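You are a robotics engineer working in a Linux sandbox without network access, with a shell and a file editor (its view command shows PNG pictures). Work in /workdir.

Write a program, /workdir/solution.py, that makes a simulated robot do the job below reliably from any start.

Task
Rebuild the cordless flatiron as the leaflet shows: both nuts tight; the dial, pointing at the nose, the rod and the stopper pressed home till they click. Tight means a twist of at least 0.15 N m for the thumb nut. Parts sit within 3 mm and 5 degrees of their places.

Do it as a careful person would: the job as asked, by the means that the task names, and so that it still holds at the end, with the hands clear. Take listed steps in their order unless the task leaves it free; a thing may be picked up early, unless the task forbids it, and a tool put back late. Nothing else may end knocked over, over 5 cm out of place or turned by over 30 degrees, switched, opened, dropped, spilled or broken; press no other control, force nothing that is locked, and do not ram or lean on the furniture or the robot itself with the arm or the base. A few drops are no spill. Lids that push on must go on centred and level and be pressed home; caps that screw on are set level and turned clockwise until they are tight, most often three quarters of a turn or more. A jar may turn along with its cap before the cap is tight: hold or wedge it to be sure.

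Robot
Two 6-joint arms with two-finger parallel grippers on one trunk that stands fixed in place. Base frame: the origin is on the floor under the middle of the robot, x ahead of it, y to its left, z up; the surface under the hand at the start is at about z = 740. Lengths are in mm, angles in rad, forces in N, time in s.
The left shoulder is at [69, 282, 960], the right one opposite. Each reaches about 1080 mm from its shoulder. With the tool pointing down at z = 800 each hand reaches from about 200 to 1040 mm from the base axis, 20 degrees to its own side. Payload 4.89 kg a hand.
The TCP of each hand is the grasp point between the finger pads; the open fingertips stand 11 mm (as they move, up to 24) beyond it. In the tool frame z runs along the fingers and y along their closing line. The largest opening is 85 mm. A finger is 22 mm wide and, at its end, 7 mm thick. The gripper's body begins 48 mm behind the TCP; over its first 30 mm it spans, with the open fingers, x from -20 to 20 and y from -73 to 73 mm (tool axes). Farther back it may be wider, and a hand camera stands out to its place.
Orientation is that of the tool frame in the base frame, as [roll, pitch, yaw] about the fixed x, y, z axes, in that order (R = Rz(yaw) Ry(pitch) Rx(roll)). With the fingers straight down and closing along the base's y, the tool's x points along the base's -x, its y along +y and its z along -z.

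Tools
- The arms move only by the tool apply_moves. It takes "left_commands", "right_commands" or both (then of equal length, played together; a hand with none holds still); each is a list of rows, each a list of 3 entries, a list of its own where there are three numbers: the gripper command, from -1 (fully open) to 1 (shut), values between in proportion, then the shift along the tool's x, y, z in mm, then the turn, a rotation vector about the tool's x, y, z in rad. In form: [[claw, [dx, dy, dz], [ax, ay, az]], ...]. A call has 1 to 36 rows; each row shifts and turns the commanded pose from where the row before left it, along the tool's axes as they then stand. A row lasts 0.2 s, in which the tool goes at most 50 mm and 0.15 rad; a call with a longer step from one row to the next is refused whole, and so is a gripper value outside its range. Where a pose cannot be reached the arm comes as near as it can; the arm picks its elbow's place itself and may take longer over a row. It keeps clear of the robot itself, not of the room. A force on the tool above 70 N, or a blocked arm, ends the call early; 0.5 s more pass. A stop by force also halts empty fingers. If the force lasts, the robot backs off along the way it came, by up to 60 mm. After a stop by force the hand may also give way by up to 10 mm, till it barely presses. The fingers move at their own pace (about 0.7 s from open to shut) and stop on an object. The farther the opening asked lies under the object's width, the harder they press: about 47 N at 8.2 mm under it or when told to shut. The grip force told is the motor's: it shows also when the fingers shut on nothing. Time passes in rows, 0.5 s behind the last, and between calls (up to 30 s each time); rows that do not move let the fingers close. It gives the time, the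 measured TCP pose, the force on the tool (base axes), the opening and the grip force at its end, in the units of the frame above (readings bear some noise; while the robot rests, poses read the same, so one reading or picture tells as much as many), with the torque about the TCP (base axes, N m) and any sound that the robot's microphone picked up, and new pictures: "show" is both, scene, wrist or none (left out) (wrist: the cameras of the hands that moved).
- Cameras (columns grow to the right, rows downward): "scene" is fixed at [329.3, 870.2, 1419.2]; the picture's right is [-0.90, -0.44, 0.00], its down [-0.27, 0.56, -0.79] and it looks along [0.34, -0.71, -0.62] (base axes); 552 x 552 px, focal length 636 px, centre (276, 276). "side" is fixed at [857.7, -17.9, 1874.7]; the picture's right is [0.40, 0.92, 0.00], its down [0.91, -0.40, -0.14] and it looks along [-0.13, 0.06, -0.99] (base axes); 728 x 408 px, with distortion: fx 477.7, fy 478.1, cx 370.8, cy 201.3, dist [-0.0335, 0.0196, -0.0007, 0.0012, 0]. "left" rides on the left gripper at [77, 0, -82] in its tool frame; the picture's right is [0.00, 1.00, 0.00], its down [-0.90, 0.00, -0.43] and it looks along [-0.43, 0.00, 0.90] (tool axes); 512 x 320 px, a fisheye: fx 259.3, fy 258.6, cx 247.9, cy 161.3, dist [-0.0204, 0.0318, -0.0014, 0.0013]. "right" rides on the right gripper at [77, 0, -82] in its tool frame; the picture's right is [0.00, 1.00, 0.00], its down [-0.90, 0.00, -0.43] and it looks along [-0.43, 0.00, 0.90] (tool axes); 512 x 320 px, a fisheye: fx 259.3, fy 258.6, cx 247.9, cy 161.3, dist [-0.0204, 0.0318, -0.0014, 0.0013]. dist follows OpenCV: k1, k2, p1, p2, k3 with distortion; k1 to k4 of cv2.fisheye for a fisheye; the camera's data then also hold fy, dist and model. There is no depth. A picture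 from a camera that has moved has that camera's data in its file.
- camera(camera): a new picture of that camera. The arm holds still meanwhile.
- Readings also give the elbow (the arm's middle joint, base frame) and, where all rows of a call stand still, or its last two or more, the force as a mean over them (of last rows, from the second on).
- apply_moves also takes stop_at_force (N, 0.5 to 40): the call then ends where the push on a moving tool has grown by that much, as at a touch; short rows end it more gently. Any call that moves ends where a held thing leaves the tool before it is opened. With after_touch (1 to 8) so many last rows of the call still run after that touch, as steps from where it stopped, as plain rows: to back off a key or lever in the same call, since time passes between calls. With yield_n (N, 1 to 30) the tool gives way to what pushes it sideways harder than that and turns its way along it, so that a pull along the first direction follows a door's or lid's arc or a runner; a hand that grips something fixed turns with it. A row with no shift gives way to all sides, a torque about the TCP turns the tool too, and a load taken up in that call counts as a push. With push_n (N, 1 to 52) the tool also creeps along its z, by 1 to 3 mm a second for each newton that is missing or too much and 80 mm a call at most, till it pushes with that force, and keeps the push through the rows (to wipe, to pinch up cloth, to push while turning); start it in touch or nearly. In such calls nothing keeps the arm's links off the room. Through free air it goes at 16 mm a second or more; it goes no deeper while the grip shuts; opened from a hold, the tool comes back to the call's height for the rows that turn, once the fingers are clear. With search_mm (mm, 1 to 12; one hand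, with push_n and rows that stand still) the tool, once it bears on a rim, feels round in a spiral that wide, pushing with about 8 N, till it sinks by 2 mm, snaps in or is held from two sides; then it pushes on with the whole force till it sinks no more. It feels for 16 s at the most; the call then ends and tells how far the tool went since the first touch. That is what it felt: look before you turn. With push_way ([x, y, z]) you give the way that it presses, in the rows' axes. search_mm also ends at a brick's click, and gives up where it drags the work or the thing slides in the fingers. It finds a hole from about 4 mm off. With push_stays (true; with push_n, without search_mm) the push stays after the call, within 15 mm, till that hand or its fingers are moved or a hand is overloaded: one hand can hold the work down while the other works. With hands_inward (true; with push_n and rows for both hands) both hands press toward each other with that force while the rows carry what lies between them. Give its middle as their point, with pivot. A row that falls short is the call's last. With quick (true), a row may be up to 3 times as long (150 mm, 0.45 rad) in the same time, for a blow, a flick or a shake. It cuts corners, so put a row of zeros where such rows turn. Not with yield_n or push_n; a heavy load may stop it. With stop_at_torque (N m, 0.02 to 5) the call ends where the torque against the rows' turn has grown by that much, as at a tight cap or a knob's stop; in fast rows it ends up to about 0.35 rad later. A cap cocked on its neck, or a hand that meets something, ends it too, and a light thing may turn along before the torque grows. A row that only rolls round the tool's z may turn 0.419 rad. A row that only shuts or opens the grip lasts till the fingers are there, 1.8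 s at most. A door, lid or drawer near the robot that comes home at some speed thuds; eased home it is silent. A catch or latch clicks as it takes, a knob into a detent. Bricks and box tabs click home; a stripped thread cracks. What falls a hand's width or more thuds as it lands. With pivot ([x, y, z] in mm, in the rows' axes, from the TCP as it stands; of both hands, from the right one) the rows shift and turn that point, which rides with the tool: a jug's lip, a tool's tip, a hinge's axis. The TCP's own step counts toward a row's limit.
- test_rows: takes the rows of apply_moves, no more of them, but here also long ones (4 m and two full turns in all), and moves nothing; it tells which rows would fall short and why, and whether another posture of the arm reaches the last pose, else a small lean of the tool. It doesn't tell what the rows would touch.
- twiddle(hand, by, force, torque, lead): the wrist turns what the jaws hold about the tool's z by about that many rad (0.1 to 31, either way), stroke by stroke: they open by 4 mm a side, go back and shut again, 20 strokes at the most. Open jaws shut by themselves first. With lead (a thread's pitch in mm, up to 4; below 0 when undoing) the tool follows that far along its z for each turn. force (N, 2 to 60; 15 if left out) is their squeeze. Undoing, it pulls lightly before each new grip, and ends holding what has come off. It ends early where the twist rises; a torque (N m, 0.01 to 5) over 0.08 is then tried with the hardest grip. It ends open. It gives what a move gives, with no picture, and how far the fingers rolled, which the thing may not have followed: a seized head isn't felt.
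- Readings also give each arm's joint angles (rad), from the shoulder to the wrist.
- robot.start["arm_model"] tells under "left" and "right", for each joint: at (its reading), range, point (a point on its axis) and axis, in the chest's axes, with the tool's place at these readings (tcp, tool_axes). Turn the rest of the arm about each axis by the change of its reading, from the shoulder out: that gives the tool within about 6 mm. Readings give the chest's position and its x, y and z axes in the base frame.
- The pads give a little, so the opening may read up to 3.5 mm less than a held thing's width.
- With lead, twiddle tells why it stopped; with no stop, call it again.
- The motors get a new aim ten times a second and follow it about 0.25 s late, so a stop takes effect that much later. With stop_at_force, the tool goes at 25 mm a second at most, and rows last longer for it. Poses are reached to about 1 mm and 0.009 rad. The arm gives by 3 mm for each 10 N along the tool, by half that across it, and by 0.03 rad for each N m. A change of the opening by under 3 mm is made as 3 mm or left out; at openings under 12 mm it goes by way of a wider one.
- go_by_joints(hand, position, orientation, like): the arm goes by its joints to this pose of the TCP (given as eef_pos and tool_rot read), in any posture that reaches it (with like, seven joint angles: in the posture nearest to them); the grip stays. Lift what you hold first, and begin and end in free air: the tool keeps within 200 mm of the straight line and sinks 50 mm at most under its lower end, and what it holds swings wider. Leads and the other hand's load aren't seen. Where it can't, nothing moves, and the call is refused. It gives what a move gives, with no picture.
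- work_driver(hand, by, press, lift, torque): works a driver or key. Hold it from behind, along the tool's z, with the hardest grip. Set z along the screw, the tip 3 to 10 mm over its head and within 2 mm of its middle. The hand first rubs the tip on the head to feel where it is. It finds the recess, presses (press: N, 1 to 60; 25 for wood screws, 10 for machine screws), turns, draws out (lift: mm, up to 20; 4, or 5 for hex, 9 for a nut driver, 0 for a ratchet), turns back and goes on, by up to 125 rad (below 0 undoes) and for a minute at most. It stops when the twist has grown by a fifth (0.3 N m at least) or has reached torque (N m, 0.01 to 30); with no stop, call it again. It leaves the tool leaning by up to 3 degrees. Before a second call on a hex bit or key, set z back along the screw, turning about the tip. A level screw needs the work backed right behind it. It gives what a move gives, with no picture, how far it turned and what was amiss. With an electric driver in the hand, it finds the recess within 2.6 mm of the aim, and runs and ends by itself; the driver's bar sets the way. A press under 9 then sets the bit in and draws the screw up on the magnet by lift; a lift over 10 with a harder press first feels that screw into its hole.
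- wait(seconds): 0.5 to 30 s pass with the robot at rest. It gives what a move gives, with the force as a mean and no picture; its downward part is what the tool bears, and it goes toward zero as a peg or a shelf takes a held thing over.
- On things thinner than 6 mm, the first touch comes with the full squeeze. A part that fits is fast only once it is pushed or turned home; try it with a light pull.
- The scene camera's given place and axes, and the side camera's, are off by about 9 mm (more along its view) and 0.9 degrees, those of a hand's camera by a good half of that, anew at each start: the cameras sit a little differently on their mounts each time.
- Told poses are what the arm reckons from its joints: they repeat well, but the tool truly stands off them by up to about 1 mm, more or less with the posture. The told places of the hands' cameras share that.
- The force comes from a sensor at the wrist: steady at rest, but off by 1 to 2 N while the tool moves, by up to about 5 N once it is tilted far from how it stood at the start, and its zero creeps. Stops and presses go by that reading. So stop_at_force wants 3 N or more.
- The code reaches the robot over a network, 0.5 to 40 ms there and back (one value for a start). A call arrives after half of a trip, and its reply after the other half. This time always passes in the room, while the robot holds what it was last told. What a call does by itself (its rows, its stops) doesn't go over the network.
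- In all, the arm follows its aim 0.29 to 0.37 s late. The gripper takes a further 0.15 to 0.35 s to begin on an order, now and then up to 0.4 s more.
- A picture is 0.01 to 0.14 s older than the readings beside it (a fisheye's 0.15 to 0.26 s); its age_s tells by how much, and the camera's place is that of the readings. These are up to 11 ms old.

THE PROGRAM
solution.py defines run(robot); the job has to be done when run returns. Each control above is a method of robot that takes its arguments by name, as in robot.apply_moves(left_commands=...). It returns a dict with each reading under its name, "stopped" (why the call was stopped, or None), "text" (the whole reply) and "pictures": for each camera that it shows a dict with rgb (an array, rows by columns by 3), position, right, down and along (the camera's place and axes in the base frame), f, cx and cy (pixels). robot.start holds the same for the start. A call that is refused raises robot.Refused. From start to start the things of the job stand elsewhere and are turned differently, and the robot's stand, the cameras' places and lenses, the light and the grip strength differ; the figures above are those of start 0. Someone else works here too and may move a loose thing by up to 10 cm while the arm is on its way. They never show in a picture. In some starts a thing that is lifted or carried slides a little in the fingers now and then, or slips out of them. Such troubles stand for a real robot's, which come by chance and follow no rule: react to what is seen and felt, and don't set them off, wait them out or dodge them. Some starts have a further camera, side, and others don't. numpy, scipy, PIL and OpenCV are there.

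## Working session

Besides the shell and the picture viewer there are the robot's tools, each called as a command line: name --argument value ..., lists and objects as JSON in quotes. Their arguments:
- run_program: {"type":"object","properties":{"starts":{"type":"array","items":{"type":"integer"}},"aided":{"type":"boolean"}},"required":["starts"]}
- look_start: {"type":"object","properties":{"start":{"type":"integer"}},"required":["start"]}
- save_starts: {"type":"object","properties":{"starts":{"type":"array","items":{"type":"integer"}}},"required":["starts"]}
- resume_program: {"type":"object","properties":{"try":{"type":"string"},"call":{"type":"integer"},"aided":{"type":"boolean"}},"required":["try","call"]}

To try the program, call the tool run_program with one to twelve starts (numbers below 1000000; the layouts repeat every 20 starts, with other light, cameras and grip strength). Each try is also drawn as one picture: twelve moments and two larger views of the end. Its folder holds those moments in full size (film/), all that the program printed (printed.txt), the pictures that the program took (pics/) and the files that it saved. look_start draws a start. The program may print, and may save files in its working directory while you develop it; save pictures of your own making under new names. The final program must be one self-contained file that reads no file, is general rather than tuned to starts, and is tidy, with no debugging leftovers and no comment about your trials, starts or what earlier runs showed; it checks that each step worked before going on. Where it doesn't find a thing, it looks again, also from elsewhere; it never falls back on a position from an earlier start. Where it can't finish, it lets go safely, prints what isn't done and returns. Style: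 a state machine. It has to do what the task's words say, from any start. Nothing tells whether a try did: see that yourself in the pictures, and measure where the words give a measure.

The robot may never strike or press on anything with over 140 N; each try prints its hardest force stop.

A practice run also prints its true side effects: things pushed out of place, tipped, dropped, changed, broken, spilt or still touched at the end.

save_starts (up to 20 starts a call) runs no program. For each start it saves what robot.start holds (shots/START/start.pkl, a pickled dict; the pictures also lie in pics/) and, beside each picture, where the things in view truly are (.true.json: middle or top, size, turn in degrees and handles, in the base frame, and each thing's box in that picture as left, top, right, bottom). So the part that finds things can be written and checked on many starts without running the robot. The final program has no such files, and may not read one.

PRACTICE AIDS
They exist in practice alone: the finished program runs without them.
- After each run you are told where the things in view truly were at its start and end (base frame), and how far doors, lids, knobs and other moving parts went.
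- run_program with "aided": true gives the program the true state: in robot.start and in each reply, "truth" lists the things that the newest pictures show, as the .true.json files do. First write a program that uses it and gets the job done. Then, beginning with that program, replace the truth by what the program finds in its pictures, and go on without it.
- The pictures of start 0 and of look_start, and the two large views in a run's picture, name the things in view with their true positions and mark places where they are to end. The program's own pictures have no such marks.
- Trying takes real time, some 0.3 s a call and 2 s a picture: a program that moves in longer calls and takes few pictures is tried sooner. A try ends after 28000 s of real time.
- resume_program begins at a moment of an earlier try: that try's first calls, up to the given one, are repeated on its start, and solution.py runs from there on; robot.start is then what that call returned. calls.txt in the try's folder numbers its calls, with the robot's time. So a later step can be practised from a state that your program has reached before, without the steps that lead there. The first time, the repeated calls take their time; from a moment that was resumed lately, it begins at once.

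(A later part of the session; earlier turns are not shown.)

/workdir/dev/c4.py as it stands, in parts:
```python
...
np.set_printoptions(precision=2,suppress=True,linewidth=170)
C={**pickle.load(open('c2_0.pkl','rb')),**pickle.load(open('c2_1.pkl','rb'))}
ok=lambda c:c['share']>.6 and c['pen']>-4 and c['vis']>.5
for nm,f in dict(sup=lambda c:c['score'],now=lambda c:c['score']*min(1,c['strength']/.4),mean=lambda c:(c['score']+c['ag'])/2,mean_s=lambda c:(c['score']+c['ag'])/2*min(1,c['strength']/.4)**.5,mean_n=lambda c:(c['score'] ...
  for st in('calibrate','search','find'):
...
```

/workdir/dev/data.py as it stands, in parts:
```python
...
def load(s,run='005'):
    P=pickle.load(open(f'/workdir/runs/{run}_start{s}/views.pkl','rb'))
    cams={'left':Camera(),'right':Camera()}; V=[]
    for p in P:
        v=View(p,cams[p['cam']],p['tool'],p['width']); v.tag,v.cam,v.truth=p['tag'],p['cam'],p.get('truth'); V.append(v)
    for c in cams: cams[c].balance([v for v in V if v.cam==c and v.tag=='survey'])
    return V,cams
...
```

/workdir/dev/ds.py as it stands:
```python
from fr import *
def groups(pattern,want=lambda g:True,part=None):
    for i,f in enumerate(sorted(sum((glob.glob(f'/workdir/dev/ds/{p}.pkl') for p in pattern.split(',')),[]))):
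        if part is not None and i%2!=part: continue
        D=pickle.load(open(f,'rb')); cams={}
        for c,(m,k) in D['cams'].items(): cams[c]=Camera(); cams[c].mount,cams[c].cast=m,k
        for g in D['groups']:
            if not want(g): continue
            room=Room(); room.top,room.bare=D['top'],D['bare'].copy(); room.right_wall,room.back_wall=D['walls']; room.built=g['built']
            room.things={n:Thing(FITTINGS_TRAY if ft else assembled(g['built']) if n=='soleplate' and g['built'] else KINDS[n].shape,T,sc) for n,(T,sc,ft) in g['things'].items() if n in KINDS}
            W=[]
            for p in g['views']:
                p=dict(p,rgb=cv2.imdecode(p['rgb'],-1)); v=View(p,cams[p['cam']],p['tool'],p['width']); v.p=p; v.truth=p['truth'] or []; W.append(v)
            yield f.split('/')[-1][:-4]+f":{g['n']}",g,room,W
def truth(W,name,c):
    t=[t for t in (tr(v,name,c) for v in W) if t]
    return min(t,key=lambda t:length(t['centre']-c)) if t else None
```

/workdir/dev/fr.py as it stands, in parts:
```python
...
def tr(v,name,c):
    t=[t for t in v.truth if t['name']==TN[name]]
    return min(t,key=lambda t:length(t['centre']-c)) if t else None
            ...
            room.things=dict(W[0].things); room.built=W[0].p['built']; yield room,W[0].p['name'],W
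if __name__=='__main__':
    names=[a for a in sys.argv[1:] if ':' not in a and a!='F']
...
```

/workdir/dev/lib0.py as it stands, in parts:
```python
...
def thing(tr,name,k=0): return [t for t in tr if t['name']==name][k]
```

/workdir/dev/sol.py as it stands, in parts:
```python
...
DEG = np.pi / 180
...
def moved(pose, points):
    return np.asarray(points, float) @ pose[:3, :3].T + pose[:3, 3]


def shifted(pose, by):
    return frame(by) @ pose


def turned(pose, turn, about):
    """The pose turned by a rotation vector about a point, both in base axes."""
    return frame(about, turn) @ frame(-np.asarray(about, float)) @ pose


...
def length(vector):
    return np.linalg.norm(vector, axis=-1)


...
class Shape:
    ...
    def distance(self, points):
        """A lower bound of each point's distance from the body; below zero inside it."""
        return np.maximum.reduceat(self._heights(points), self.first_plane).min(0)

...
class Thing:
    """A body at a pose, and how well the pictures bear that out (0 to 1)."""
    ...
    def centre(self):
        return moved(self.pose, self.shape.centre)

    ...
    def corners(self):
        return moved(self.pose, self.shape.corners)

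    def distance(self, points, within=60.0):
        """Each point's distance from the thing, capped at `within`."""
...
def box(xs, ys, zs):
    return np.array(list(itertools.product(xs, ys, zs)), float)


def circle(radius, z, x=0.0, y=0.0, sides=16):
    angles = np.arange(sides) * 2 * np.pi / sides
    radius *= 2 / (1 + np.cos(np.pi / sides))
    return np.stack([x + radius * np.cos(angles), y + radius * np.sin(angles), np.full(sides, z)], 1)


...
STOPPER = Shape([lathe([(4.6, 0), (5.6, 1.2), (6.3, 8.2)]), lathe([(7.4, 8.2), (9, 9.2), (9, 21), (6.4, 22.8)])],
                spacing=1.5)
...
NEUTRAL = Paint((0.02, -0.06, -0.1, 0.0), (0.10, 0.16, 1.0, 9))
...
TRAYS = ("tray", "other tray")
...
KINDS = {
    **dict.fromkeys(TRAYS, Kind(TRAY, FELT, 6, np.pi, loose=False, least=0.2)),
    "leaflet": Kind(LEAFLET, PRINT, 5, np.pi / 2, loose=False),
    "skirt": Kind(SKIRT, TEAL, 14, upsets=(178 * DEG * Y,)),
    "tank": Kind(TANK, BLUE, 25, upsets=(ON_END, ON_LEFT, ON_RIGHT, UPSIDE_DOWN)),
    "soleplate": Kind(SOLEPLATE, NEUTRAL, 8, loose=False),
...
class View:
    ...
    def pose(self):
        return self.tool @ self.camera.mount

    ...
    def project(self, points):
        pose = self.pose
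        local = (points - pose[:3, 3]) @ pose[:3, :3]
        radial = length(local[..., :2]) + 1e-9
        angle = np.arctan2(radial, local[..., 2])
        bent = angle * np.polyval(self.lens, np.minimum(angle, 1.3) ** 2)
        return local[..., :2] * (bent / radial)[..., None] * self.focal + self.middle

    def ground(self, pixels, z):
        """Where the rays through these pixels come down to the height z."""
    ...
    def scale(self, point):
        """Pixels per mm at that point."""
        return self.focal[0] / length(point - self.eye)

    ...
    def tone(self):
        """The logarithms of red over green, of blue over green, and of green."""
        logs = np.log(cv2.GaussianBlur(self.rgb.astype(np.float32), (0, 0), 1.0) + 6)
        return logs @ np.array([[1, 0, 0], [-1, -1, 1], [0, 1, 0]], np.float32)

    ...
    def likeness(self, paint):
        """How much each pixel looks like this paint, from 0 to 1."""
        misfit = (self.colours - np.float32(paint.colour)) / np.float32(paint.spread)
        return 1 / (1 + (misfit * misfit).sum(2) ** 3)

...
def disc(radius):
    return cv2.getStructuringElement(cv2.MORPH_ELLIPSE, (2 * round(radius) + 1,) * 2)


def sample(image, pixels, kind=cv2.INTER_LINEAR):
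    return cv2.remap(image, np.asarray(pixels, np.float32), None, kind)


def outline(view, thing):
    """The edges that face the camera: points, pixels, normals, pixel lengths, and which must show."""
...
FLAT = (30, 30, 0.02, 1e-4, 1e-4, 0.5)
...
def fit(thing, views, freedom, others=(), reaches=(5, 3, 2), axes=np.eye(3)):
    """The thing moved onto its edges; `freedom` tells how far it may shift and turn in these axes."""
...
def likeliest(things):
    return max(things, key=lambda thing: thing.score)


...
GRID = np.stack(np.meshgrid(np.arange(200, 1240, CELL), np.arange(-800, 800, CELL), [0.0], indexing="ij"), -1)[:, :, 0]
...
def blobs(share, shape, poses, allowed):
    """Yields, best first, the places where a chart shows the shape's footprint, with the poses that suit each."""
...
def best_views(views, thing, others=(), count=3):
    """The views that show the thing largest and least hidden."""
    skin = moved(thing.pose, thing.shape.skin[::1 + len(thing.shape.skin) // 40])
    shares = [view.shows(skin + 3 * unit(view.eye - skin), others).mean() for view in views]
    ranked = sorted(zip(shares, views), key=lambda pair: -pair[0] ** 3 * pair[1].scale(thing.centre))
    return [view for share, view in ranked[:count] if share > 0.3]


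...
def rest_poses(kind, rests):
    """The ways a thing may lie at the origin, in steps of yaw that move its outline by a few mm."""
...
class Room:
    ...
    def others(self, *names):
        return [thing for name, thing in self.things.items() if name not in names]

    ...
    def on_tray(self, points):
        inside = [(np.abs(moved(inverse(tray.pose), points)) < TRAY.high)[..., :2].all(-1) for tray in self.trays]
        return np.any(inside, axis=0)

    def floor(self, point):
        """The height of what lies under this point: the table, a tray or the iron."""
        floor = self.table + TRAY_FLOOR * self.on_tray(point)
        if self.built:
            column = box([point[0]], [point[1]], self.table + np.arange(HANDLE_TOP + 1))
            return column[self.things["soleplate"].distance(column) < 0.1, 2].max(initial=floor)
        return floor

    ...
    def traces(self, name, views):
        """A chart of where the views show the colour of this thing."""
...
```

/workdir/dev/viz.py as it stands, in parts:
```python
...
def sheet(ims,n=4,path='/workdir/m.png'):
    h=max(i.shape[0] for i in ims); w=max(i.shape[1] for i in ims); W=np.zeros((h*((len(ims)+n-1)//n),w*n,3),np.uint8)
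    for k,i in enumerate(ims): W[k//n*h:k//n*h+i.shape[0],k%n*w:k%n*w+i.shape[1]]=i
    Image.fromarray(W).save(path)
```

```bash
cd /workdir/dev; export OMP_NUM_THREADS=1 OPENBLAS_NUM_THREADS=1; cat > c5.py <<'E'
from ds import *
from rv import sheet
C={**pickle.load(open('c2_0.pkl','rb')),**pickle.load(open('c2_1.pkl','rb'))}
ok=lambda c:c['share']>.6 and c['pen']>-4 and c['vis']>.5
f=lambda c:(c['score']+c['ag'])/2*min(1,.4+.3*len(c['chosen']))*min(1,c['strength']/.25)
T=[];F=[]
for tag,cs in C.items():
    t=[c for c in cs if c['err']<5 and c['tilt']<20 and ok(c)]
    if t: T.append(max(t,key=f))
    t=[c for c in cs if c['err']>25 and ok(c)]
    if t: F.append(max(t,key=f))
T=list({c['tag'][:6]:c for c in sorted(T,key=f)[::-1] if c['state']=='find'}.values())
S=sorted(F,key=f)[::-1][:12]+sorted(T,key=f)[:6]; ims={}
for tag,g,room,W in groups(','.join({c['tag'].split(':')[0] for c in S}),lambda g:any(c['tag'].endswith(f":{g['n']}") for c in S)):
    W=W[-6:]
    for i,c in enumerate(S):
        if c['tag']!=tag: continue
        t=Thing(STOPPER,c['pose']); print(i,tag,c['state'],t.centre.round(),{k:round(float(c[k]),2) for k in('score','ag','strength','share','vis','pen','err')},len(c['chosen']))
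        for j,k in enumerate((c['chosen']*2)[:2]):
            v=W[k]; p=v.project(t.centre); s=250/80
            im=cv2.warpAffine(v.rgb,np.float32([[s,0,125-s*p[0]],[0,s,125-s*p[1]]]),(250,250),flags=cv2.INTER_CUBIC)
            o=outline(v,t)
            for q in o[1][o[4]][::2]: cv2.circle(im,tuple((125+s*(q-p)).astype(int).tolist()),1,(255,0,0),-1)
            cv2.putText(im,f"{i} {f(c):.2f}",(3,14),0,.5,(0,255,0),1); ims[i,j]=im
sheet([ims[k] for k in sorted(ims)],6)
E
python c5.py | sort -n
```

```text
0 10_111:47 calibrate [669. 440. 757.] {'score': 0.3, 'ag': 0.23, 'strength': 0.65, 'share': 1.0, 'vis': 1.0, 'pen': 0.03, 'err': 877.3} 3
1 11_311:561 find [ 564. -393.  757.] {'score': 0.26, 'ag': 0.23, 'strength': 0.55, 'share': 0.88, 'vis': 1.0, 'pen': 0.06, 'err': 40.86} 2
2 11_308:507 find [ 673. -237.  755.] {'score': 0.28, 'ag': 0.2, 'strength': 0.58, 'share': 0.87, 'vis': 1.0, 'pen': -0.9, 'err': 50.71} 2
3 10_109:47 calibrate [793. 438. 755.] {'score': 0.29, 'ag': 0.18, 'strength': 0.45, 'share': 0.99, 'vis': 1.0, 'pen': 0.02, 'err': 852.27} 2
4 11_308:503 search [ 666. -240.  757.] {'score': 0.26, 'ag': 0.2, 'strength': 0.49, 'share': 1.0, 'vis': 1.0, 'pen': 0.09, 'err': 55.41} 2
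5 9_109:47 calibrate [787. 445. 755.] {'score': 0.28, 'ag': 0.16, 'strength': 0.29, 'share': 0.88, 'vis': 1.0, 'pen': -0.03, 'err': 857.04} 2
6 11_308:34 calibrate [983. 230. 749.] {'score': 0.5, 'ag': 0.12, 'strength': 0.37, 'share': 0.62, 'vis': 0.69, 'pen': -2.96, 'err': 581.76} 1
7 10_109:453 find [ 679. -436.  755.] {'score': 0.22, 'ag': 0.21, 'strength': 0.79, 'share': 0.99, 'vis': 0.95, 'pen': -0.09, 'err': 110.3} 2
8 10_111:409 find [ 603. -361.  755.] {'score': 0.2, 'ag': 0.23, 'strength': 0.28, 'share': 0.8, 'vis': 0.89, 'pen': -2.53, 'err': 86.82} 2
9 11_305:598 find [ 701. -463.  757.] {'score': 0.27, 'ag': 0.15, 'strength': 0.72, 'share': 0.87, 'vis': 0.55, 'pen': 0.01, 'err': 58.78} 2
10 10_202:390 find [ 511. -432.  757.] {'score': 0.22, 'ag': 0.19, 'strength': 0.51, 'share': 0.94, 'vis': 1.0, 'pen': 0.05, 'err': 25.18} 2
11 10_109:457 search [ 693. -442.  755.] {'score': 0.29, 'ag': 0.15, 'strength': 0.23, 'share': 0.8, 'vis': 1.0, 'pen': -0.12, 'err': 125.05} 2
12 11_305:609 find [ 666. -384.  755.] {'score': 0.24, 'ag': 0.19, 'strength': 0.32, 'share': 0.7, 'vis': 1.0, 'pen': 0.01, 'err': 2.95} 2
13 11_309:707 find [ 605. -353.  755.] {'score': 0.23, 'ag': 0.21, 'strength': 0.34, 'share': 0.82, 'vis': 1.0, 'pen': 0.03, 'err': 4.94} 2
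14 10_109:461 find [ 579. -385.  755.] {'score': 0.25, 'ag': 0.2, 'strength': 0.56, 'share': 0.87, 'vis': 1.0, 'pen': -0.45, 'err': 2.59} 2
15 11_308:507 find [ 712. -270.  755.] {'score': 0.24, 'ag': 0.22, 'strength': 0.26, 'share': 0.96, 'vis': 1.0, 'pen': 0.08, 'err': 4.17} 2
16 11_302:632 find [ 568. -336.  755.] {'score': 0.29, 'ag': 0.29, 'strength': 0.59, 'share': 0.86, 'vis': 1.0, 'pen': 0.06, 'err': 2.1} 2
17 10_202:390 find [ 502. -408.  755.] {'score': 0.47, 'ag': 0.28, 'strength': 0.57, 'share': 0.99, 'vis': 1.0, 'pen': 0.05, 'err': 0.8} 2
```

View /workdir/m.png

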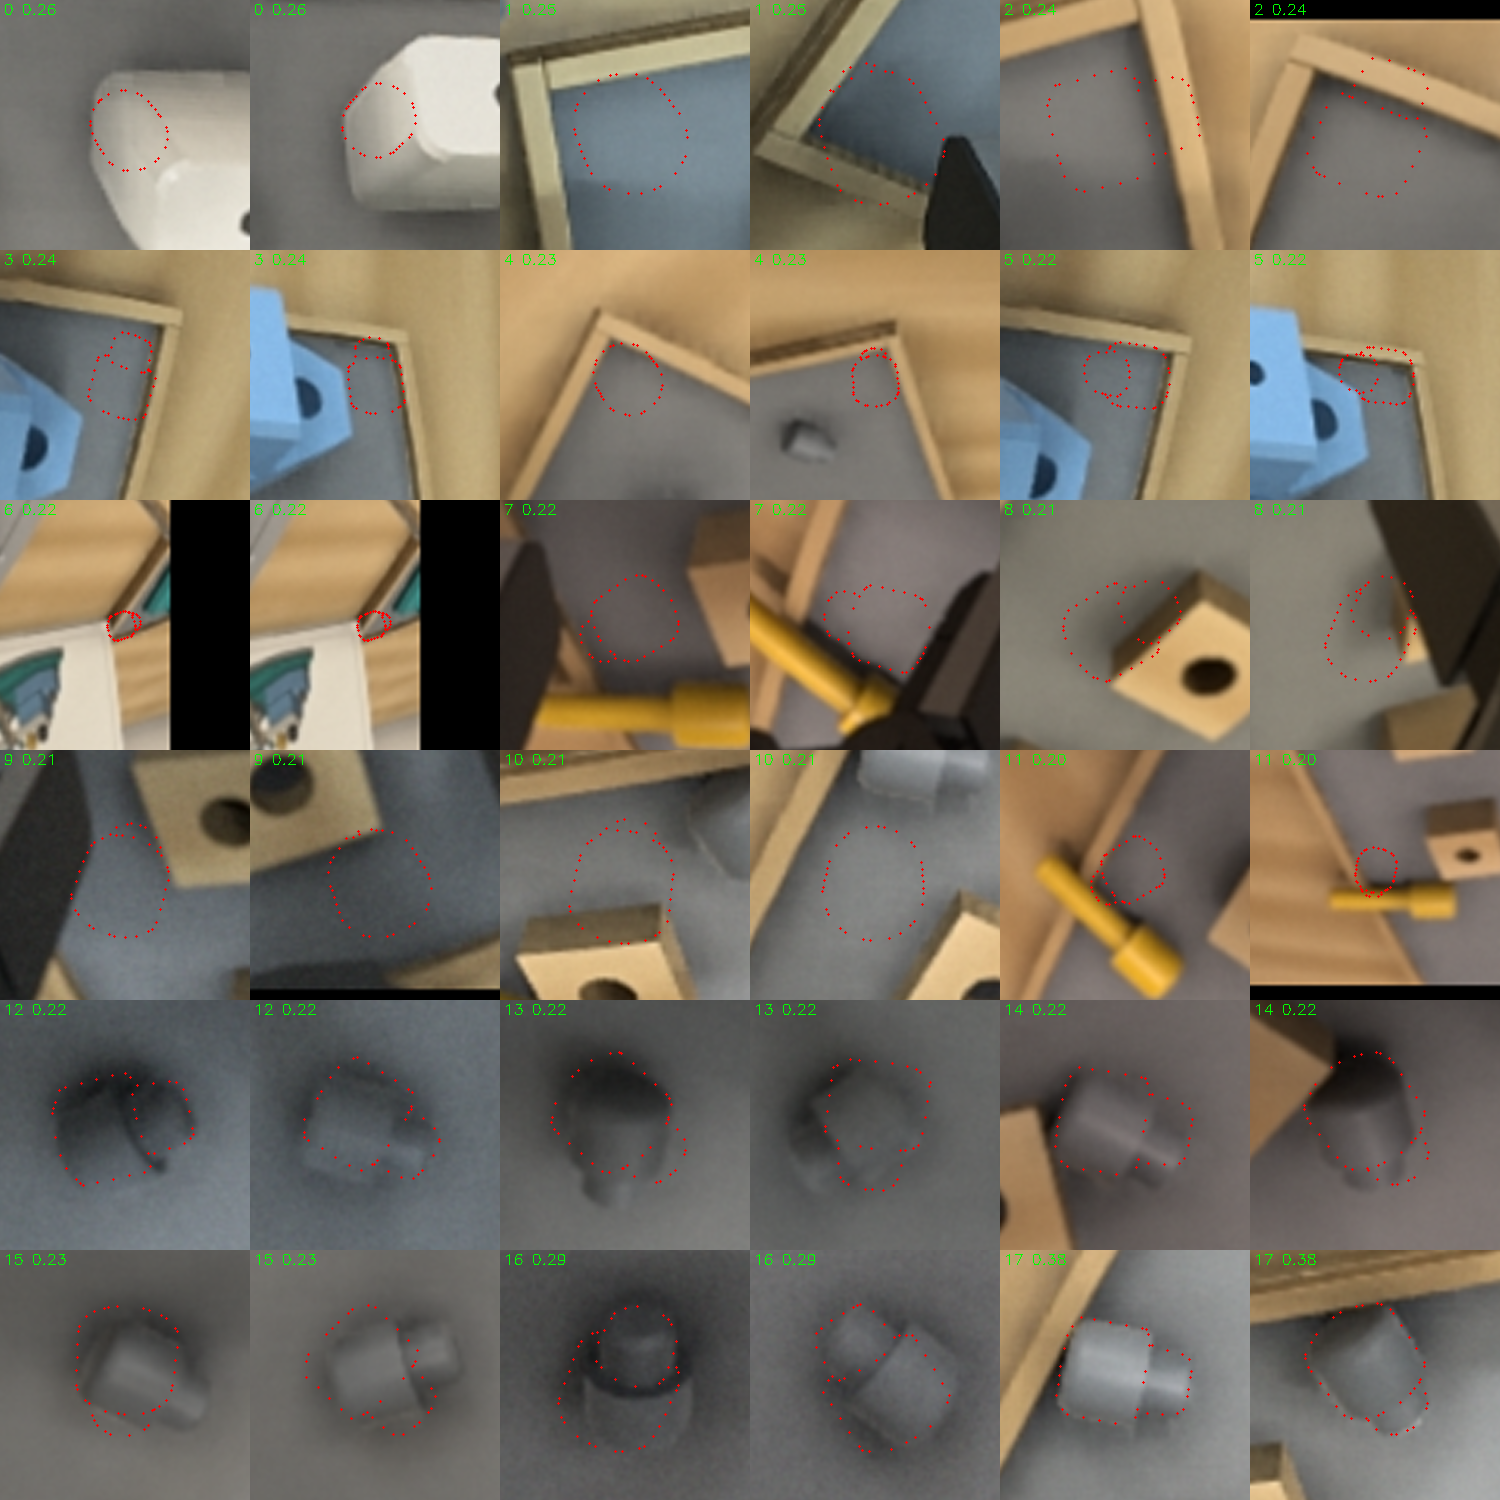

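```bash
cd /workdir/dev; export OMP_NUM_THREADS=1 OPENBLAS_NUM_THREADS=1; cat > c6.py <<'E'
from ds import *
C={**pickle.load(open('c2_0.pkl','rb')),**pickle.load(open('c2_1.pkl','rb'))}
f=lambda c:(c['score']+c['ag'])/2
for tag,g,room,W in groups('11_30[2589],10_109,9_109',lambda g:g['name']=='stopper' and g['state'] in('find','search')):
    cs=[c for c in C[tag] if c['err']<7]
    if not cs: continue
    c=max(cs,key=f)
    if f(c)>.45 and tag[:2]=='11': continue
    T=[tr(v,'stopper',c['pose'][:3,3]) for v in W[-2:]]
    print(tag,g['state'],round(c['score'],2),round(float(c['ag']),2),[t and (t['centre'],t['yaw'],t['tilt']) for t in T])
E
python c6.py
```

```text
10_109:406 find 0.28 0.26 [([579.0, -384.0, 755.0], 123.0, 92), ([579.0, -384.0, 755.0], 123.0, 92)]
10_109:410 find 0.25 0.26 [([579.0, -384.0, 755.0], 123.0, 92), ([579.0, -384.0, 755.0], 123.0, 92)]
10_109:415 find 0.41 0.34 [([579.0, -384.0, 755.0], 123.0, 92), ([579.0, -384.0, 755.0], 123.0, 92)]
10_109:419 find 0.21 0.23 [([579.0, -384.0, 755.0], 123.0, 92), ([579.0, -384.0, 755.0], 123.0, 92)]
10_109:435 find 0.39 0.28 [([581.0, -386.0, 755.0], 157.0, 92), ([581.0, -386.0, 755.0], 157.0, 92)]
10_109:440 find 0.27 0.25 [([581.0, -386.0, 755.0], 157.0, 92), ([581.0, -386.0, 755.0], 157.0, 92)]
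10_109:444 find 0.3 0.24 [([581.0, -386.0, 755.0], 157.0, 92), ([581.0, -386.0, 755.0], 157.0, 92)]
10_109:453 find 0.27 0.24 [([581.0, -386.0, 755.0], 157.0, 92), ([581.0, -386.0, 755.0], 157.0, 92)]
10_109:457 search 0.33 0.34 [([581.0, -386.0, 755.0], 157.0, 92), ([581.0, -386.0, 755.0], 157.0, 92)]
10_109:461 find 0.25 0.23 [([581.0, -386.0, 755.0], 157.0, 92), ([581.0, -386.0, 755.0], 157.0, 92)]
10_109:475 find 0.46 0.32 [([581.0, -386.0, 755.0], 159.0, 93), ([581.0, -386.0, 755.0], 159.0, 93)]
10_109:484 find 0.48 0.34 [([581.0, -386.0, 755.0], 159.0, 93), ([581.0, -386.0, 755.0], 159.0, 93)]
11_302:632 find 0.29 0.29 [([569.0, -334.0, 755.0], 91.0, 93), ([569.0, -334.0, 755.0], 91.0, 93)]
11_302:652 find 0.4 0.28 [([572.0, -336.0, 755.0], 92.0, 92), ([572.0, -336.0, 755.0], 92.0, 92)]
11_305:558 search 0.28 0.22 [([665.0, -417.0, 755.0], 84.0, 92), ([665.0, -417.0, 755.0], 84.0, 92)]
11_305:594 search 0.24 0.22 [([665.0, -417.0, 755.0], 84.0, 92), ([665.0, -417.0, 755.0], 84.0, 92)]
11_305:598 find 0.34 0.24 [([665.0, -417.0, 755.0], 84.0, 92), ([665.0, -417.0, 755.0], 84.0, 92)]
11_305:609 find 0.23 0.23 [([667.0, -381.0, 755.0], -112.0, 92), ([667.0, -381.0, 755.0], -112.0, 92)]
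11_305:613 find 0.35 0.25 [([667.0, -381.0, 755.0], -112.0, 92), ([667.0, -381.0, 755.0], -112.0, 92)]
11_308:481 search 0.32 0.26 [([753.0, -304.0, 755.0], -2.0, 92), ([753.0, -304.0, 755.0], -2.0, 92)]
11_308:485 find 0.31 0.23 [([753.0, -304.0, 755.0], -2.0, 92), ([753.0, -304.0, 755.0], -2.0, 92)]
11_308:503 search 0.37 0.25 [([714.0, -267.0, 755.0], -179.0, 93), ([714.0, -267.0, 755.0], -179.0, 93)]
11_308:507 find 0.25 0.26 [([714.0, -267.0, 755.0], -179.0, 93), ([714.0, -267.0, 755.0], -179.0, 93)]
11_308:522 search 0.33 0.27 [([729.0, -303.0, 755.0], -78.0, 93), ([729.0, -303.0, 755.0], -78.0, 93)]
11_308:526 find 0.29 0.3 [([729.0, -303.0, 755.0], -78.0, 93), ([729.0, -303.0, 755.0], -78.0, 93)]
11_309:694 find 0.48 0.36 [([577.0, -385.0, 755.0], 108.0, 93), ([577.0, -385.0, 755.0], 108.0, 93)]
11_309:707 find 0.23 0.21 [([609.0, -350.0, 755.0], 137.0, 92), ([609.0, -350.0, 755.0], 137.0, 92)]
11_309:714 find 0.3 0.26 [([609.0, -350.0, 755.0], 137.0, 92), ([609.0, -350.0, 755.0], 137.0, 92)]
11_309:721 find 0.29 0.26 [([609.0, -350.0, 755.0], 137.0, 92), ([609.0, -350.0, 755.0], 137.0, 92)]
```

```bash
cd /workdir/dev; sed -n '/^class Shape/,$p' src/10_geometry.py
```

```text
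class Shape:
    """A rigid body: convex solids, each given by its corners, and outlines printed on them."""

    def __init__(self, solids, marks=(), spacing=2.0):
        self.solids = [np.asarray(solid, float) for solid in solids]
        self.marks = [np.asarray(mark, float) for mark in marks]
        self.spacing = spacing
        self.hulls = [ConvexHull(solid) for solid in self.solids]
        planes = [np.unique(hull.equations.round(4), axis=0) for hull in self.hulls]
        self.planes = np.concatenate(planes).astype(np.float32)
        self.first_plane = np.cumsum([0] + [len(p) for p in planes[:-1]])
        self.corners = np.concatenate(self.solids)
        self.low, self.high = self.corners.min(0), self.corners.max(0)
        self.centre = (self.low + self.high) / 2
        self.radius = length(self.corners - self.centre).max()

    def _segments(self):
        """Ends, the normals on both sides and whether it is a mark, for every edge."""
        for hull in self.hulls:
            for face, neighbours in enumerate(hull.neighbors):
                for skipped, other in enumerate(neighbours):
                    left, right = hull.equations[[face, other], :3]
                    if other > face and left @ right < 0.9999:
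                        start, end = hull.points[np.delete(hull.simplices[face], skipped)]
                        yield start, end, left, right, False
        for mark in self.marks:
            normal = unit(np.cross(mark[1] - mark[0], mark[2] - mark[1]))
            for start, end in zip(mark, np.roll(mark, -1, axis=0)):
                yield start, end, normal, normal, True

    @cached_property
    def edges(self):
        """Short pieces of edge: middles, extents, both normals, and which are marks."""
        pieces = []
        for start, end, left, right, is_mark in self._segments():
            count = max(1, round(length(end - start) / self.spacing))
            step = (end - start) / count
            pieces += [(start + (i + 0.5) * step, step, left, right, is_mark) for i in range(count)]
        return [np.array(column) for column in zip(*pieces)]

    @cached_property
    def skin(self):
        """Sparse points on the body, to test for clearance."""
        points = np.concatenate([self.corners, self.edges[0]])
        cells = np.round(points / max(3.0, self.spacing))
        return points[np.unique(cells, axis=0, return_index=True)[1]]

    @cached_property
    def clouds(self):
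        """Points on each solid, close enough to outline it through a fisheye."""
        on_solid = np.maximum.reduceat(self._heights(self.skin), self.first_plane) < 0.01
        return [np.concatenate([solid, self.skin[on]]) for solid, on in zip(self.solids, on_solid)]

    def _heights(self, points):
        return self.planes[:, :3] @ np.asarray(points, np.float32).T + self.planes[:, 3:]

    def distance(self, points):
        """A lower bound of each point's distance from the body; below zero inside it."""
        return np.maximum.reduceat(self._heights(points), self.first_plane).min(0)

    def hides(self, points, eye, margin):
        """Which points the body, grown by the margin, hides from the eye."""
        near, far = self._heights(points) - margin, self._heights([eye]) - margin
        crossing = near / (near - far + 1e-9)
        enters = np.where(near > 0, np.where(far > 0, 2.0, crossing), 0.0)
        leaves = np.where((far > 0) & (near <= 0), crossing, 1.0)
        return (np.maximum.reduceat(enters, self.first_plane)
                < np.minimum.reduceat(leaves, self.first_plane)).any(0)


@dataclass(eq=False)
class Thing:
    """A body at a pose, and how well the pictures bear that out (0 to 1)."""
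    shape: Shape
    pose: np.ndarray
    score: float = 0.0

    @property
    def centre(self):
        return moved(self.pose, self.shape.centre)

    @property
    def corners(self):
        return moved(self.pose, self.shape.corners)

    def distance(self, points, within=60.0):
        """Each point's distance from the thing, capped at `within`."""
        local = moved(inverse(self.pose), points)
        outside = length(np.maximum(0, np.maximum(self.shape.low - local, local - self.shape.high)))
        near = outside < within
        result = np.full(len(local), float(within))
        if near.any():
            inner = self.shape.distance(local[near])
            result[near] = np.minimum(within, np.where(outside[near] > 0, np.maximum(inner, outside[near]), inner))
        return result

    def hides(self, points, eye, margin):
        back = inverse(self.pose)
        points, eye = moved(back, points), moved(back, eye)
        near = length(np.cross(unit(points - eye), self.shape.centre - eye)) < self.shape.radius + margin
        hidden = np.zeros(len(points), bool)
        if near.any():
            hidden[near] = self.shape.hides(points[near], eye, margin)
        return hidden


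def box(xs, ys, zs):
    return np.array(list(itertools.product(xs, ys, zs)), float)


def circle(radius, z, x=0.0, y=0.0, sides=16):
    angles = np.arange(sides) * 2 * np.pi / sides
    radius *= 2 / (1 + np.cos(np.pi / sides))
    return np.stack([x + radius * np.cos(angles), y + radius * np.sin(angles), np.full(sides, z)], 1)


def bore(radius, top, x=0.0):
    """Both mouths of a hole that runs from the underside to that height."""
    return [circle(radius, top, x), circle(radius, 0, x)[::-1]]


def lathe(profile, x=0.0, y=0.0, sides=24):
    """An upright round solid from (radius, z) pairs."""
    return np.concatenate([circle(radius, z, x, y, sides) for radius, z in profile])


def mirrored(*layers):
    """A solid that is symmetric in y, from layers (z, [(x, half width), ...])."""
    return np.array([(x, side * y, z) for z, outline in layers for x, y in outline for side in (1, -1)])


def rounded(start, end, half_width, radius):
    """Half the outline of a rectangle with round corners."""
    arc = [(radius * (1 - np.cos(a)), half_width - radius * (1 - np.sin(a))) for a in np.linspace(0, np.pi / 2, 4)]
    return [(start + dx, y) for dx, y in arc] + [(end - dx, y) for dx, y in arc]


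def rectangle(xs, ys, z):
    return box(xs, ys, [z])[[0, 2, 3, 1]]
```

```bash
cd /workdir/dev; export OMP_NUM_THREADS=1 OPENBLAS_NUM_THREADS=1; cat > s1.py <<'E'
from ds import *
from rv import sheet
C={**pickle.load(open('c2_0.pkl','rb')),**pickle.load(open('c2_1.pkl','rb'))}
def render(view,thing):
    half=int(1.6*thing.shape.radius*view.scale(thing.centre)); corner=view.project(thing.centre)-half
    pixels=np.indices((2*half+1,)*2).T+corner; N=np.zeros((2*half+1,2*half+1,4),np.float32)
    for hull in sorted(thing.shape.hulls,key=lambda h:-length(moved(thing.pose,h.points.mean(0))-view.eye)):
        pts=moved(thing.pose,hull.points); px=((view.project(pts)-corner)*16).astype(np.int32)
        for face,n in zip(hull.simplices,hull.equations[:,:3]@thing.pose[:3,:3].T):
            if n@(view.eye-pts[face[0]])>0: cv2.fillConvexPoly(N,px[face],(*n,1),shift=4)
    fl=view.ground(pixels,thing.corners[:,2].min()); return pixels,N,thing.distance(fl.reshape(-1,3)).reshape(fl.shape[:2]),length((fl-thing.centre)[...,:2])
seen=set(); ims=[]
for tag,g,room,W in groups('*',lambda g:g['name']=='stopper' and g['state']=='find'):
    cs=[c for c in C[tag] if c['err']<2.5 and c['tilt']<20 and c['score']>.38 and room.on_tray(c['pose'][:3,3])]
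    if not cs or tag.split(':')[0] in seen: continue
    seen.add(tag.split(':')[0]); c=max(cs,key=lambda c:c['score']); t=Thing(STOPPER,c['pose']); out=[]
    for v in W[-2:]:
        px,N,d,r=render(v,t); I=sample(v.tone[...,2],px); w=sample(cv2.erode(v.likeness(NEUTRAL)*v.open_pixels,disc(2)),px)>.5; m=N[...,3]
        B=np.stack([cv2.GaussianBlur(np.float32(b),(0,0),1.2) for b in (1+0*m,m,N[...,2],(1-m)/(1+(r/10)**2)**1.5)],-1)
        k=np.linalg.lstsq(B[w],I[w],rcond=None)[0]; out.append(f"{k[1:].round(2).tolist()} R{np.sqrt(1-np.var((B@k-I)[w])/np.var(I[w])):.2f}")
        if len(ims)<40 and v is W[-1]: ims+=[cv2.resize(np.clip(128+(x-k[0])*200,0,255).astype(np.uint8),(180,180),interpolation=cv2.INTER_CUBIC)[...,None].repeat(3,2) for x in (I,B@k)]
    print(tag,round(c['score'],2),*[__import__('re').sub(r'(\.\d\d)\d+',r'\1',o) for o in out])
sheet(ims,8)
E
python s1.py
```

```text
10_104:540 0.43 [-0.05, 0.27, 0.61] R0.50 [-0.17, 0.25, 0.15] R0.40
10_109:415 0.41 [-0.43, -0.03, -4.19] R0.85 [-0.40, 0.34, -0.77] R0.48
10_202:390 0.47 [-0.23, 0.28, -0.79] R0.45 [-0.34, 0.11, -2.06] R0.77
10_210:376 0.57 [-0.15, -0.05, -2.23] R0.69 [-0.17, 0.12, -1.36] R0.64
10_215:446 0.53 [-0.11, 0.21, -0.46] R0.55 [-0.28, 0.31, -0.94] R0.49
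10_216:468 0.68 [-0.11, 0.31, 0.09] R0.37 [-0.11, 0.14, -0.88] R0.45
10_217:389 0.47 [-0.34, 0.34, -0.93] R0.42 [-0.62, 0.38, -2.72] R0.74
10_218:491 0.56 [-0.18, 0.23, -0.40] R0.35 [-0.34, 0.07, -1.89] R0.77
10_219:415 0.48 [-0.44, 0.69, 0.33] R0.44 [-0.34, 0.20, -1.63] R0.61
11_301:653 0.57 [-0.28, 0.36, -1.17] R0.61 [-0.75, 0.56, -2.84] R0.72
11_302:612 0.54 [-0.33, 0.17, -1.95] R0.76 [-0.72, 0.51, -2.17] R0.87
11_304:566 0.43 [-0.05, 0.28, 0.09] R0.39 [-0.18, 0.21, -0.15] R0.39
11_306:631 0.53 [-0.20, 0.20, -0.79] R0.54 [-0.31, 0.07, -2.09] R0.89
11_307:597 0.63 [-0.27, 0.27, -1.52] R0.72 [-0.31, 0.21, -2.25] R0.83
11_309:694 0.48 [-0.28, 0.18, -1.10] R0.49 [-0.30, -0.03, -2.57] R0.82
11_310:497 0.46 [-0.10, 0.05, -1.45] R0.70 [-0.69, 0.55, -2.95] R0.77
9_100:411 0.43 [-0.28, 0.34, -0.46] R0.48 [-0.66, 0.44, -2.05] R0.81
9_103:401 0.46 [-0.15, 0.34, 0.46] R0.58 [-0.28, 0.40, -0.33] R0.44
9_106:389 0.46 [-0.31, 0.20, -0.75] R0.52 [-0.31, 0.28, -0.76] R0.53
9_108:391 0.53 [-0.37, 0.36, -1.05] R0.63 [-0.44, 0.05, -2.72] R0.86
9_113:393 0.62 [-0.23, 0.23, -1.39] R0.66 [-0.61, 0.44, -1.52] R0.59
```

View /workdir/m.png

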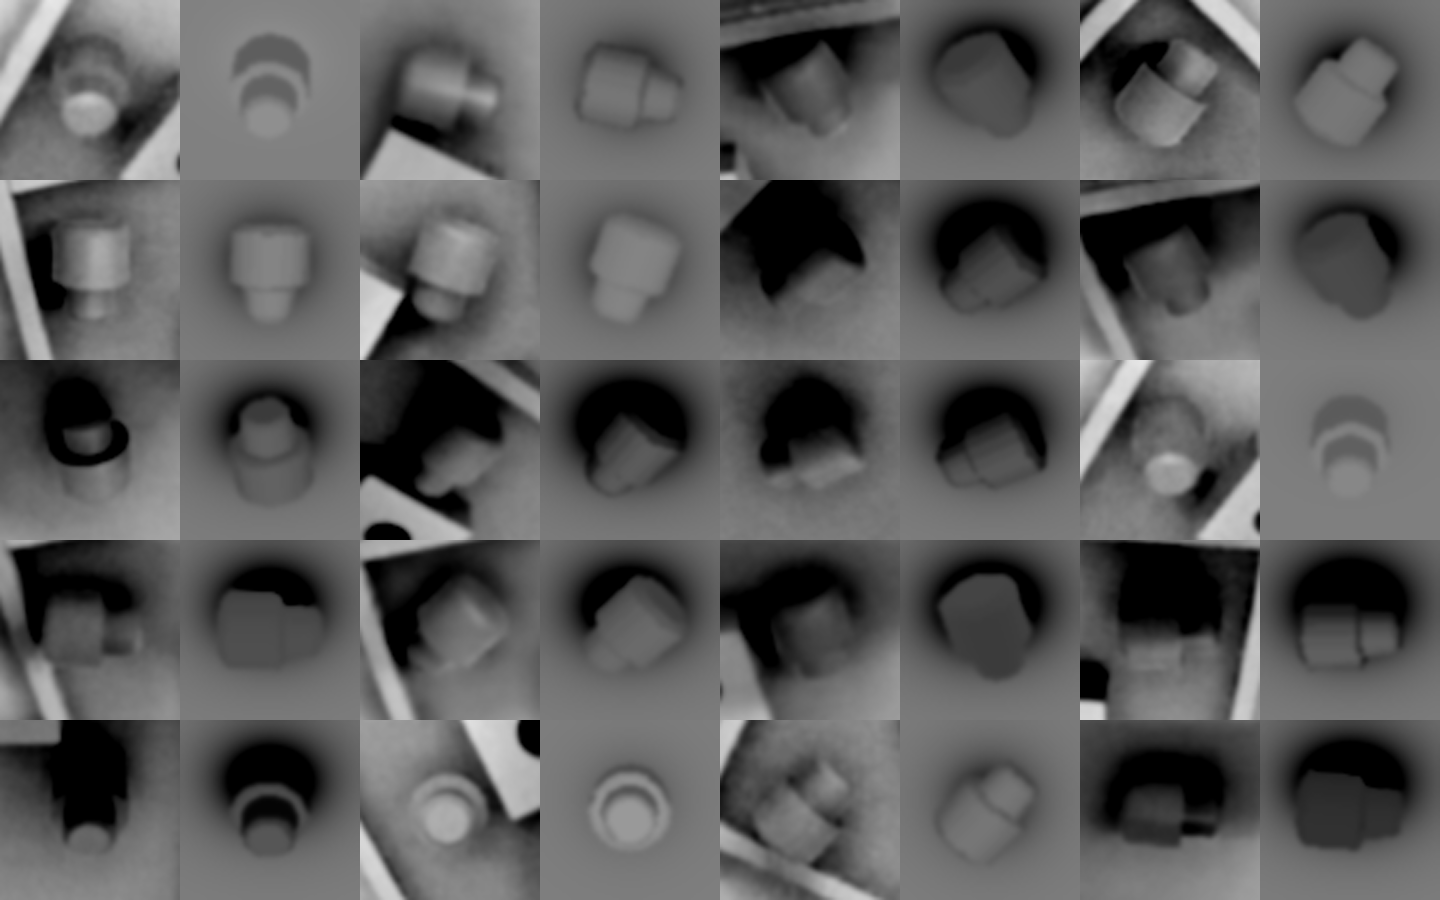

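```bash
cd /workdir/dev; export OMP_NUM_THREADS=1 OPENBLAS_NUM_THREADS=1; cat > s2.py <<'E'
from ds import *
import os
WIDE=float(os.environ.get('WIDE',2.5)); AO=float(os.environ.get('AO',3))
def relief(view,s):
    if not hasattr(view,'_rel'):
        grey=cv2.erode(((view.likeness(NEUTRAL)>.5)&view.open_pixels).astype(np.float32),disc(2))
        near,wide=(cv2.GaussianBlur(grey*view.tone[...,2],(0,0),b)/(cv2.GaussianBlur(grey,(0,0),b)+1e-4) for b in (.7,WIDE*1.6))
        view._rel=grey*np.tanh((near-wide)/.06)
    return view._rel
def shading(view,thing,shifts):
    s=view.scale(thing.centre); half=int(1.3*thing.shape.radius*s); corner=view.project(thing.centre)-half
    pixels=np.indices((2*half+1,)*2).T+corner
    r=length((view.ground(pixels,thing.corners[:,2].min())-thing.centre)[...,:2]); T=np.ascontiguousarray(1-AO/(1+(r/10)**2)**1.5,np.float32)
    for hull in sorted(thing.shape.hulls,key=lambda h:-length(moved(thing.pose,h.points.mean(0))-view.eye)):
        pts=moved(thing.pose,hull.points); px=((view.project(pts)-corner)*16).astype(np.int32); N=hull.equations[:,:3]@thing.pose[:3,:3].T
        for i in np.flatnonzero((N*(view.eye-pts[hull.simplices[:,0]])).sum(1)>0): cv2.fillConvexPoly(T,px[hull.simplices[i]],N[i,2],shift=4)
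    T=np.tanh(5*(cv2.GaussianBlur(T,(0,0),1.6)-cv2.GaussianBlur(T,(0,0),WIDE*1.6)))[::2,::2].ravel()
    I=sample(relief(view,s),pixels[::2,::2].reshape(-1,1,2)+view.project(thing.centre+shifts)-view.project(thing.centre))
    return T@I/np.sqrt(T@T*((I*I).sum(0)+.02*len(T)))
def scan2(views,shape,poses,radius,n=15):
    steps=np.linspace(-radius,radius,n); shifts=box(steps,steps,[0]); shifts=shifts[length(shifts)<=radius]; R=[]
    for pose in poses:
        sc=np.mean([shading(v,Thing(shape,pose),shifts) for v in views],0); R.append(Thing(shape,shifted(pose,shifts[sc.argmax()]),sc.max()))
    return likeliest(R)
if __name__=='__main__':
  name='stopper'; out=[]; cnt={}
  for tag,g,room,W in groups('*',lambda g:g['state']=='calibrate' or (g['name']==name and g['state']!='check'),int(sys.argv[1])):
    kind=KINDS[name]; W=W[-6:]
    near=room.things[name].centre if g['state']=='find' and name in room.things else None
    if near is not None and not room.on_tray(near):
        cnt[tag[:6]]=cnt.get(tag[:6],0)+1
        if cnt[tag[:6]]>2: continue
    poses,known=rest_poses(kind,kind.rests),room.others(name,*TRAYS)
    allowed=room.top&(near is None or length((GRID-near)[...,:2])<130)
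    for rank,(place,strength,suited) in enumerate(itertools.islice(blobs(room.traces(name,W),kind.shape,poses,allowed),5)):
        suited=[shifted(p,place+room.floor(place)*Z) for p in suited]
        chosen=best_views(W,Thing(kind.shape,suited[0]),known)
        if not chosen: continue
        t=scan2(chosen,kind.shape,suited,13); t=scan2(chosen,kind.shape,[turned(t.pose,a*DEG*Z,t.centre) for a in(-10,-5,0,5,10)],2,9)
        e=fit(t,chosen,FLAT,known,(2,2)); T=truth(W,name,t.centre)
        out.append(dict(tag=tag,state=g['state'],rank=rank,strength=strength,pose=t.pose,score=t.score,epose=e.pose,sup=e.score,chosen=[W.index(v) for v in chosen],err=length(t.centre-T['centre']) if T else 999,eerr=length(e.centre-T['centre']) if T else 999,tilt=abs(np.arccos(np.clip(t.pose[2,2],-1,1))/DEG-T['tilt']) if T else 99,tray=room.on_tray(t.centre)))
  pickle.dump(out,open(f's2_{sys.argv[1]}.pkl','wb'))
E
cat > s3.py <<'E'
import pickle,numpy as np
np.set_printoptions(precision=2,suppress=True,linewidth=170)
C=pickle.load(open('s2_0.pkl','rb'))+pickle.load(open('s2_1.pkl','rb'))
for st in('calibrate','search','find'):
  for tray in(True,False):
    T=[c for c in C if c['state']==st and c['err']<6 and c['tray']==tray]; F=[c for c in C if c['state']==st and c['err']>25 and c['tray']==tray]
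    T=list({c['tag']:c for c in sorted(T,key=lambda c:c['score'])}.values())
    print(st,tray,len(T),np.sort([c['score'] for c in T])[:7],'wrong tilt',sum(c['tilt']>20 for c in T),T and np.percentile([[c['err'],c['eerr']] for c in T],[50,90,100],axis=0).T.ravel())
    for n in(1,2): print('    F',n,np.sort([c['score'] for c in F if min(2,len(c['chosen']))==n])[::-1][:7])
E
time (python s2.py 0 & python s2.py 1; wait); python s3.py
```

```text
calibrate True 31 [0.29 0.29 0.3  0.32 0.33 0.38 0.38] wrong tilt 1 [1.17 2.91 5.5  0.68 1.42 5.62]
    F 1 [0.43 0.38 0.37 0.32 0.19 0.18 0.18]
    F 2 [0.39 0.36 0.36 0.36 0.35 0.35 0.35]
calibrate False 1 [0.36] wrong tilt 0 [5.93 5.93 5.93 8.19 8.19 8.19]
    F 1 [0.32 0.22 0.21 0.14 0.14 0.13 0.12]
    F 2 [0.09 0.01]
search True 4 [0.47 0.5  0.67 0.75] wrong tilt 0 [1.89 2.87 3.06 2.29 3.62 4.12]
    F 1 [0.39 0.39 0.35 0.29 0.25 0.24 0.23]
    F 2 [0.38 0.32 0.25 0.24 0.21 0.21 0.21]
search False 1 [0.19] wrong tilt 0 [5.42 5.42 5.42 5.52 5.52 5.52]
    F 1 [0.07 0.  ]
    F 2 [0.04 0.04]
find True 33 [0.22 0.24 0.26 0.26 0.26 0.26 0.27] wrong tilt 5 [1.38 5.22 5.62 0.93 4.73 6.22]
    F 1 [0.47 0.4  0.39 0.38 0.37 0.36 0.35]
    F 2 [0.32 0.32 0.31 0.31 0.29 0.28 0.28]
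find False 25 [0.12 0.14 0.15 0.16 0.17 0.19 0.21] wrong tilt 3 [4.96 5.77 5.96 4.74 5.87 6.31]
    F 1 [0.13 0.02 0.   0.   0.  ]
    F 2 [0.]
real	1m58.640s
user	3m46.342s
sys	0m1.040s
```

```bash
cd /workdir/dev; export OMP_NUM_THREADS=1 OPENBLAS_NUM_THREADS=1; cat > s4.py <<'E'
from s2 import *
from rv import sheet
C=pickle.load(open('s2_0.pkl','rb'))+pickle.load(open('s2_1.pkl','rb'))
T=[c for c in C if c['state']=='find' and c['err']<9 and c['tray']]; T=list({c['tag']:c for c in sorted(T,key=lambda c:c['score'])}.values())
T=list({c['tag'][:6]:c for c in sorted(T,key=lambda c:-c['score'])}.values())
S=sorted(T,key=lambda c:c['score'])[:8]; ims={}
for tag,g,room,W in groups(','.join({c['tag'].split(':')[0] for c in S}),lambda g:any(c['tag'].endswith(f":{g['n']}") for c in S)):
    W=W[-6:]
    for i,c in enumerate(S):
        if c['tag']!=tag: continue
        t=Thing(STOPPER,c['pose']); tt=truth(W,'stopper',t.centre); print(i,tag,t.centre.round(),tt['centre'],{k:round(float(c[k]),2) for k in('score','sup','err')},len(c['chosen']))
        for j,k in enumerate((c['chosen']*2)[:2]):
            v=W[k]; p=v.project(t.centre); s=180/70
            for m,src in enumerate((np.clip(128+(v.tone[...,2]-v.tone[int(p[1]),int(p[0]),2])*250,0,255),128+120*relief(v,1))):
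                im=cv2.warpAffine(src.astype(np.uint8)[...,None].repeat(3,2),np.float32([[s,0,90-s*p[0]],[0,s,90-s*p[1]]]),(180,180),flags=cv2.INTER_CUBIC)
                o=outline(v,t)
                for q in o[1][o[4]][::2]: cv2.circle(im,tuple((90+s*(q-p)).astype(int).tolist()),1,(255,0,0),-1)
                cv2.circle(im,tuple((90+s*(v.project(np.array(tt['centre']))-p)).astype(int).tolist()),2,(0,255,255),-1)
                cv2.putText(im,f"{i} {c['score']:.2f}",(3,14),0,.5,(0,255,0),1); ims[i,j,m]=im
sheet([ims[k] for k in sorted(ims)],8)
E
python s4.py | sort -n
```

```text
0 10_109:475 [ 579. -379.  755.] [581.0, -386.0, 755.0] {'score': 0.21, 'sup': 0.12, 'err': 7.53} 2
1 9_108:391 [ 753. -309.  757.] [753.0, -304.0, 755.0] {'score': 0.22, 'sup': 0.22, 'err': 5.62} 2
2 10_210:376 [ 543. -430.  755.] [544.0, -433.0, 755.0] {'score': 0.24, 'sup': 0.2, 'err': 2.84} 2
3 11_309:707 [ 612. -351.  755.] [609.0, -350.0, 755.0] {'score': 0.26, 'sup': 0.14, 'err': 2.77} 2
4 11_305:609 [ 672. -381.  757.] [667.0, -381.0, 755.0] {'score': 0.26, 'sup': 0.11, 'err': 5.56} 2
5 11_306:631 [ 640. -382.  755.] [642.0, -384.0, 755.0] {'score': 0.27, 'sup': 0.25, 'err': 2.75} 2
6 9_113:393 [ 695. -381.  755.] [695.0, -383.0, 755.0] {'score': 0.27, 'sup': 0.22, 'err': 2.25} 2
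7 9_100:411 [ 680. -276.  755.] [681.0, -274.0, 757.0] {'score': 0.29, 'sup': 0.2, 'err': 3.04} 2
```

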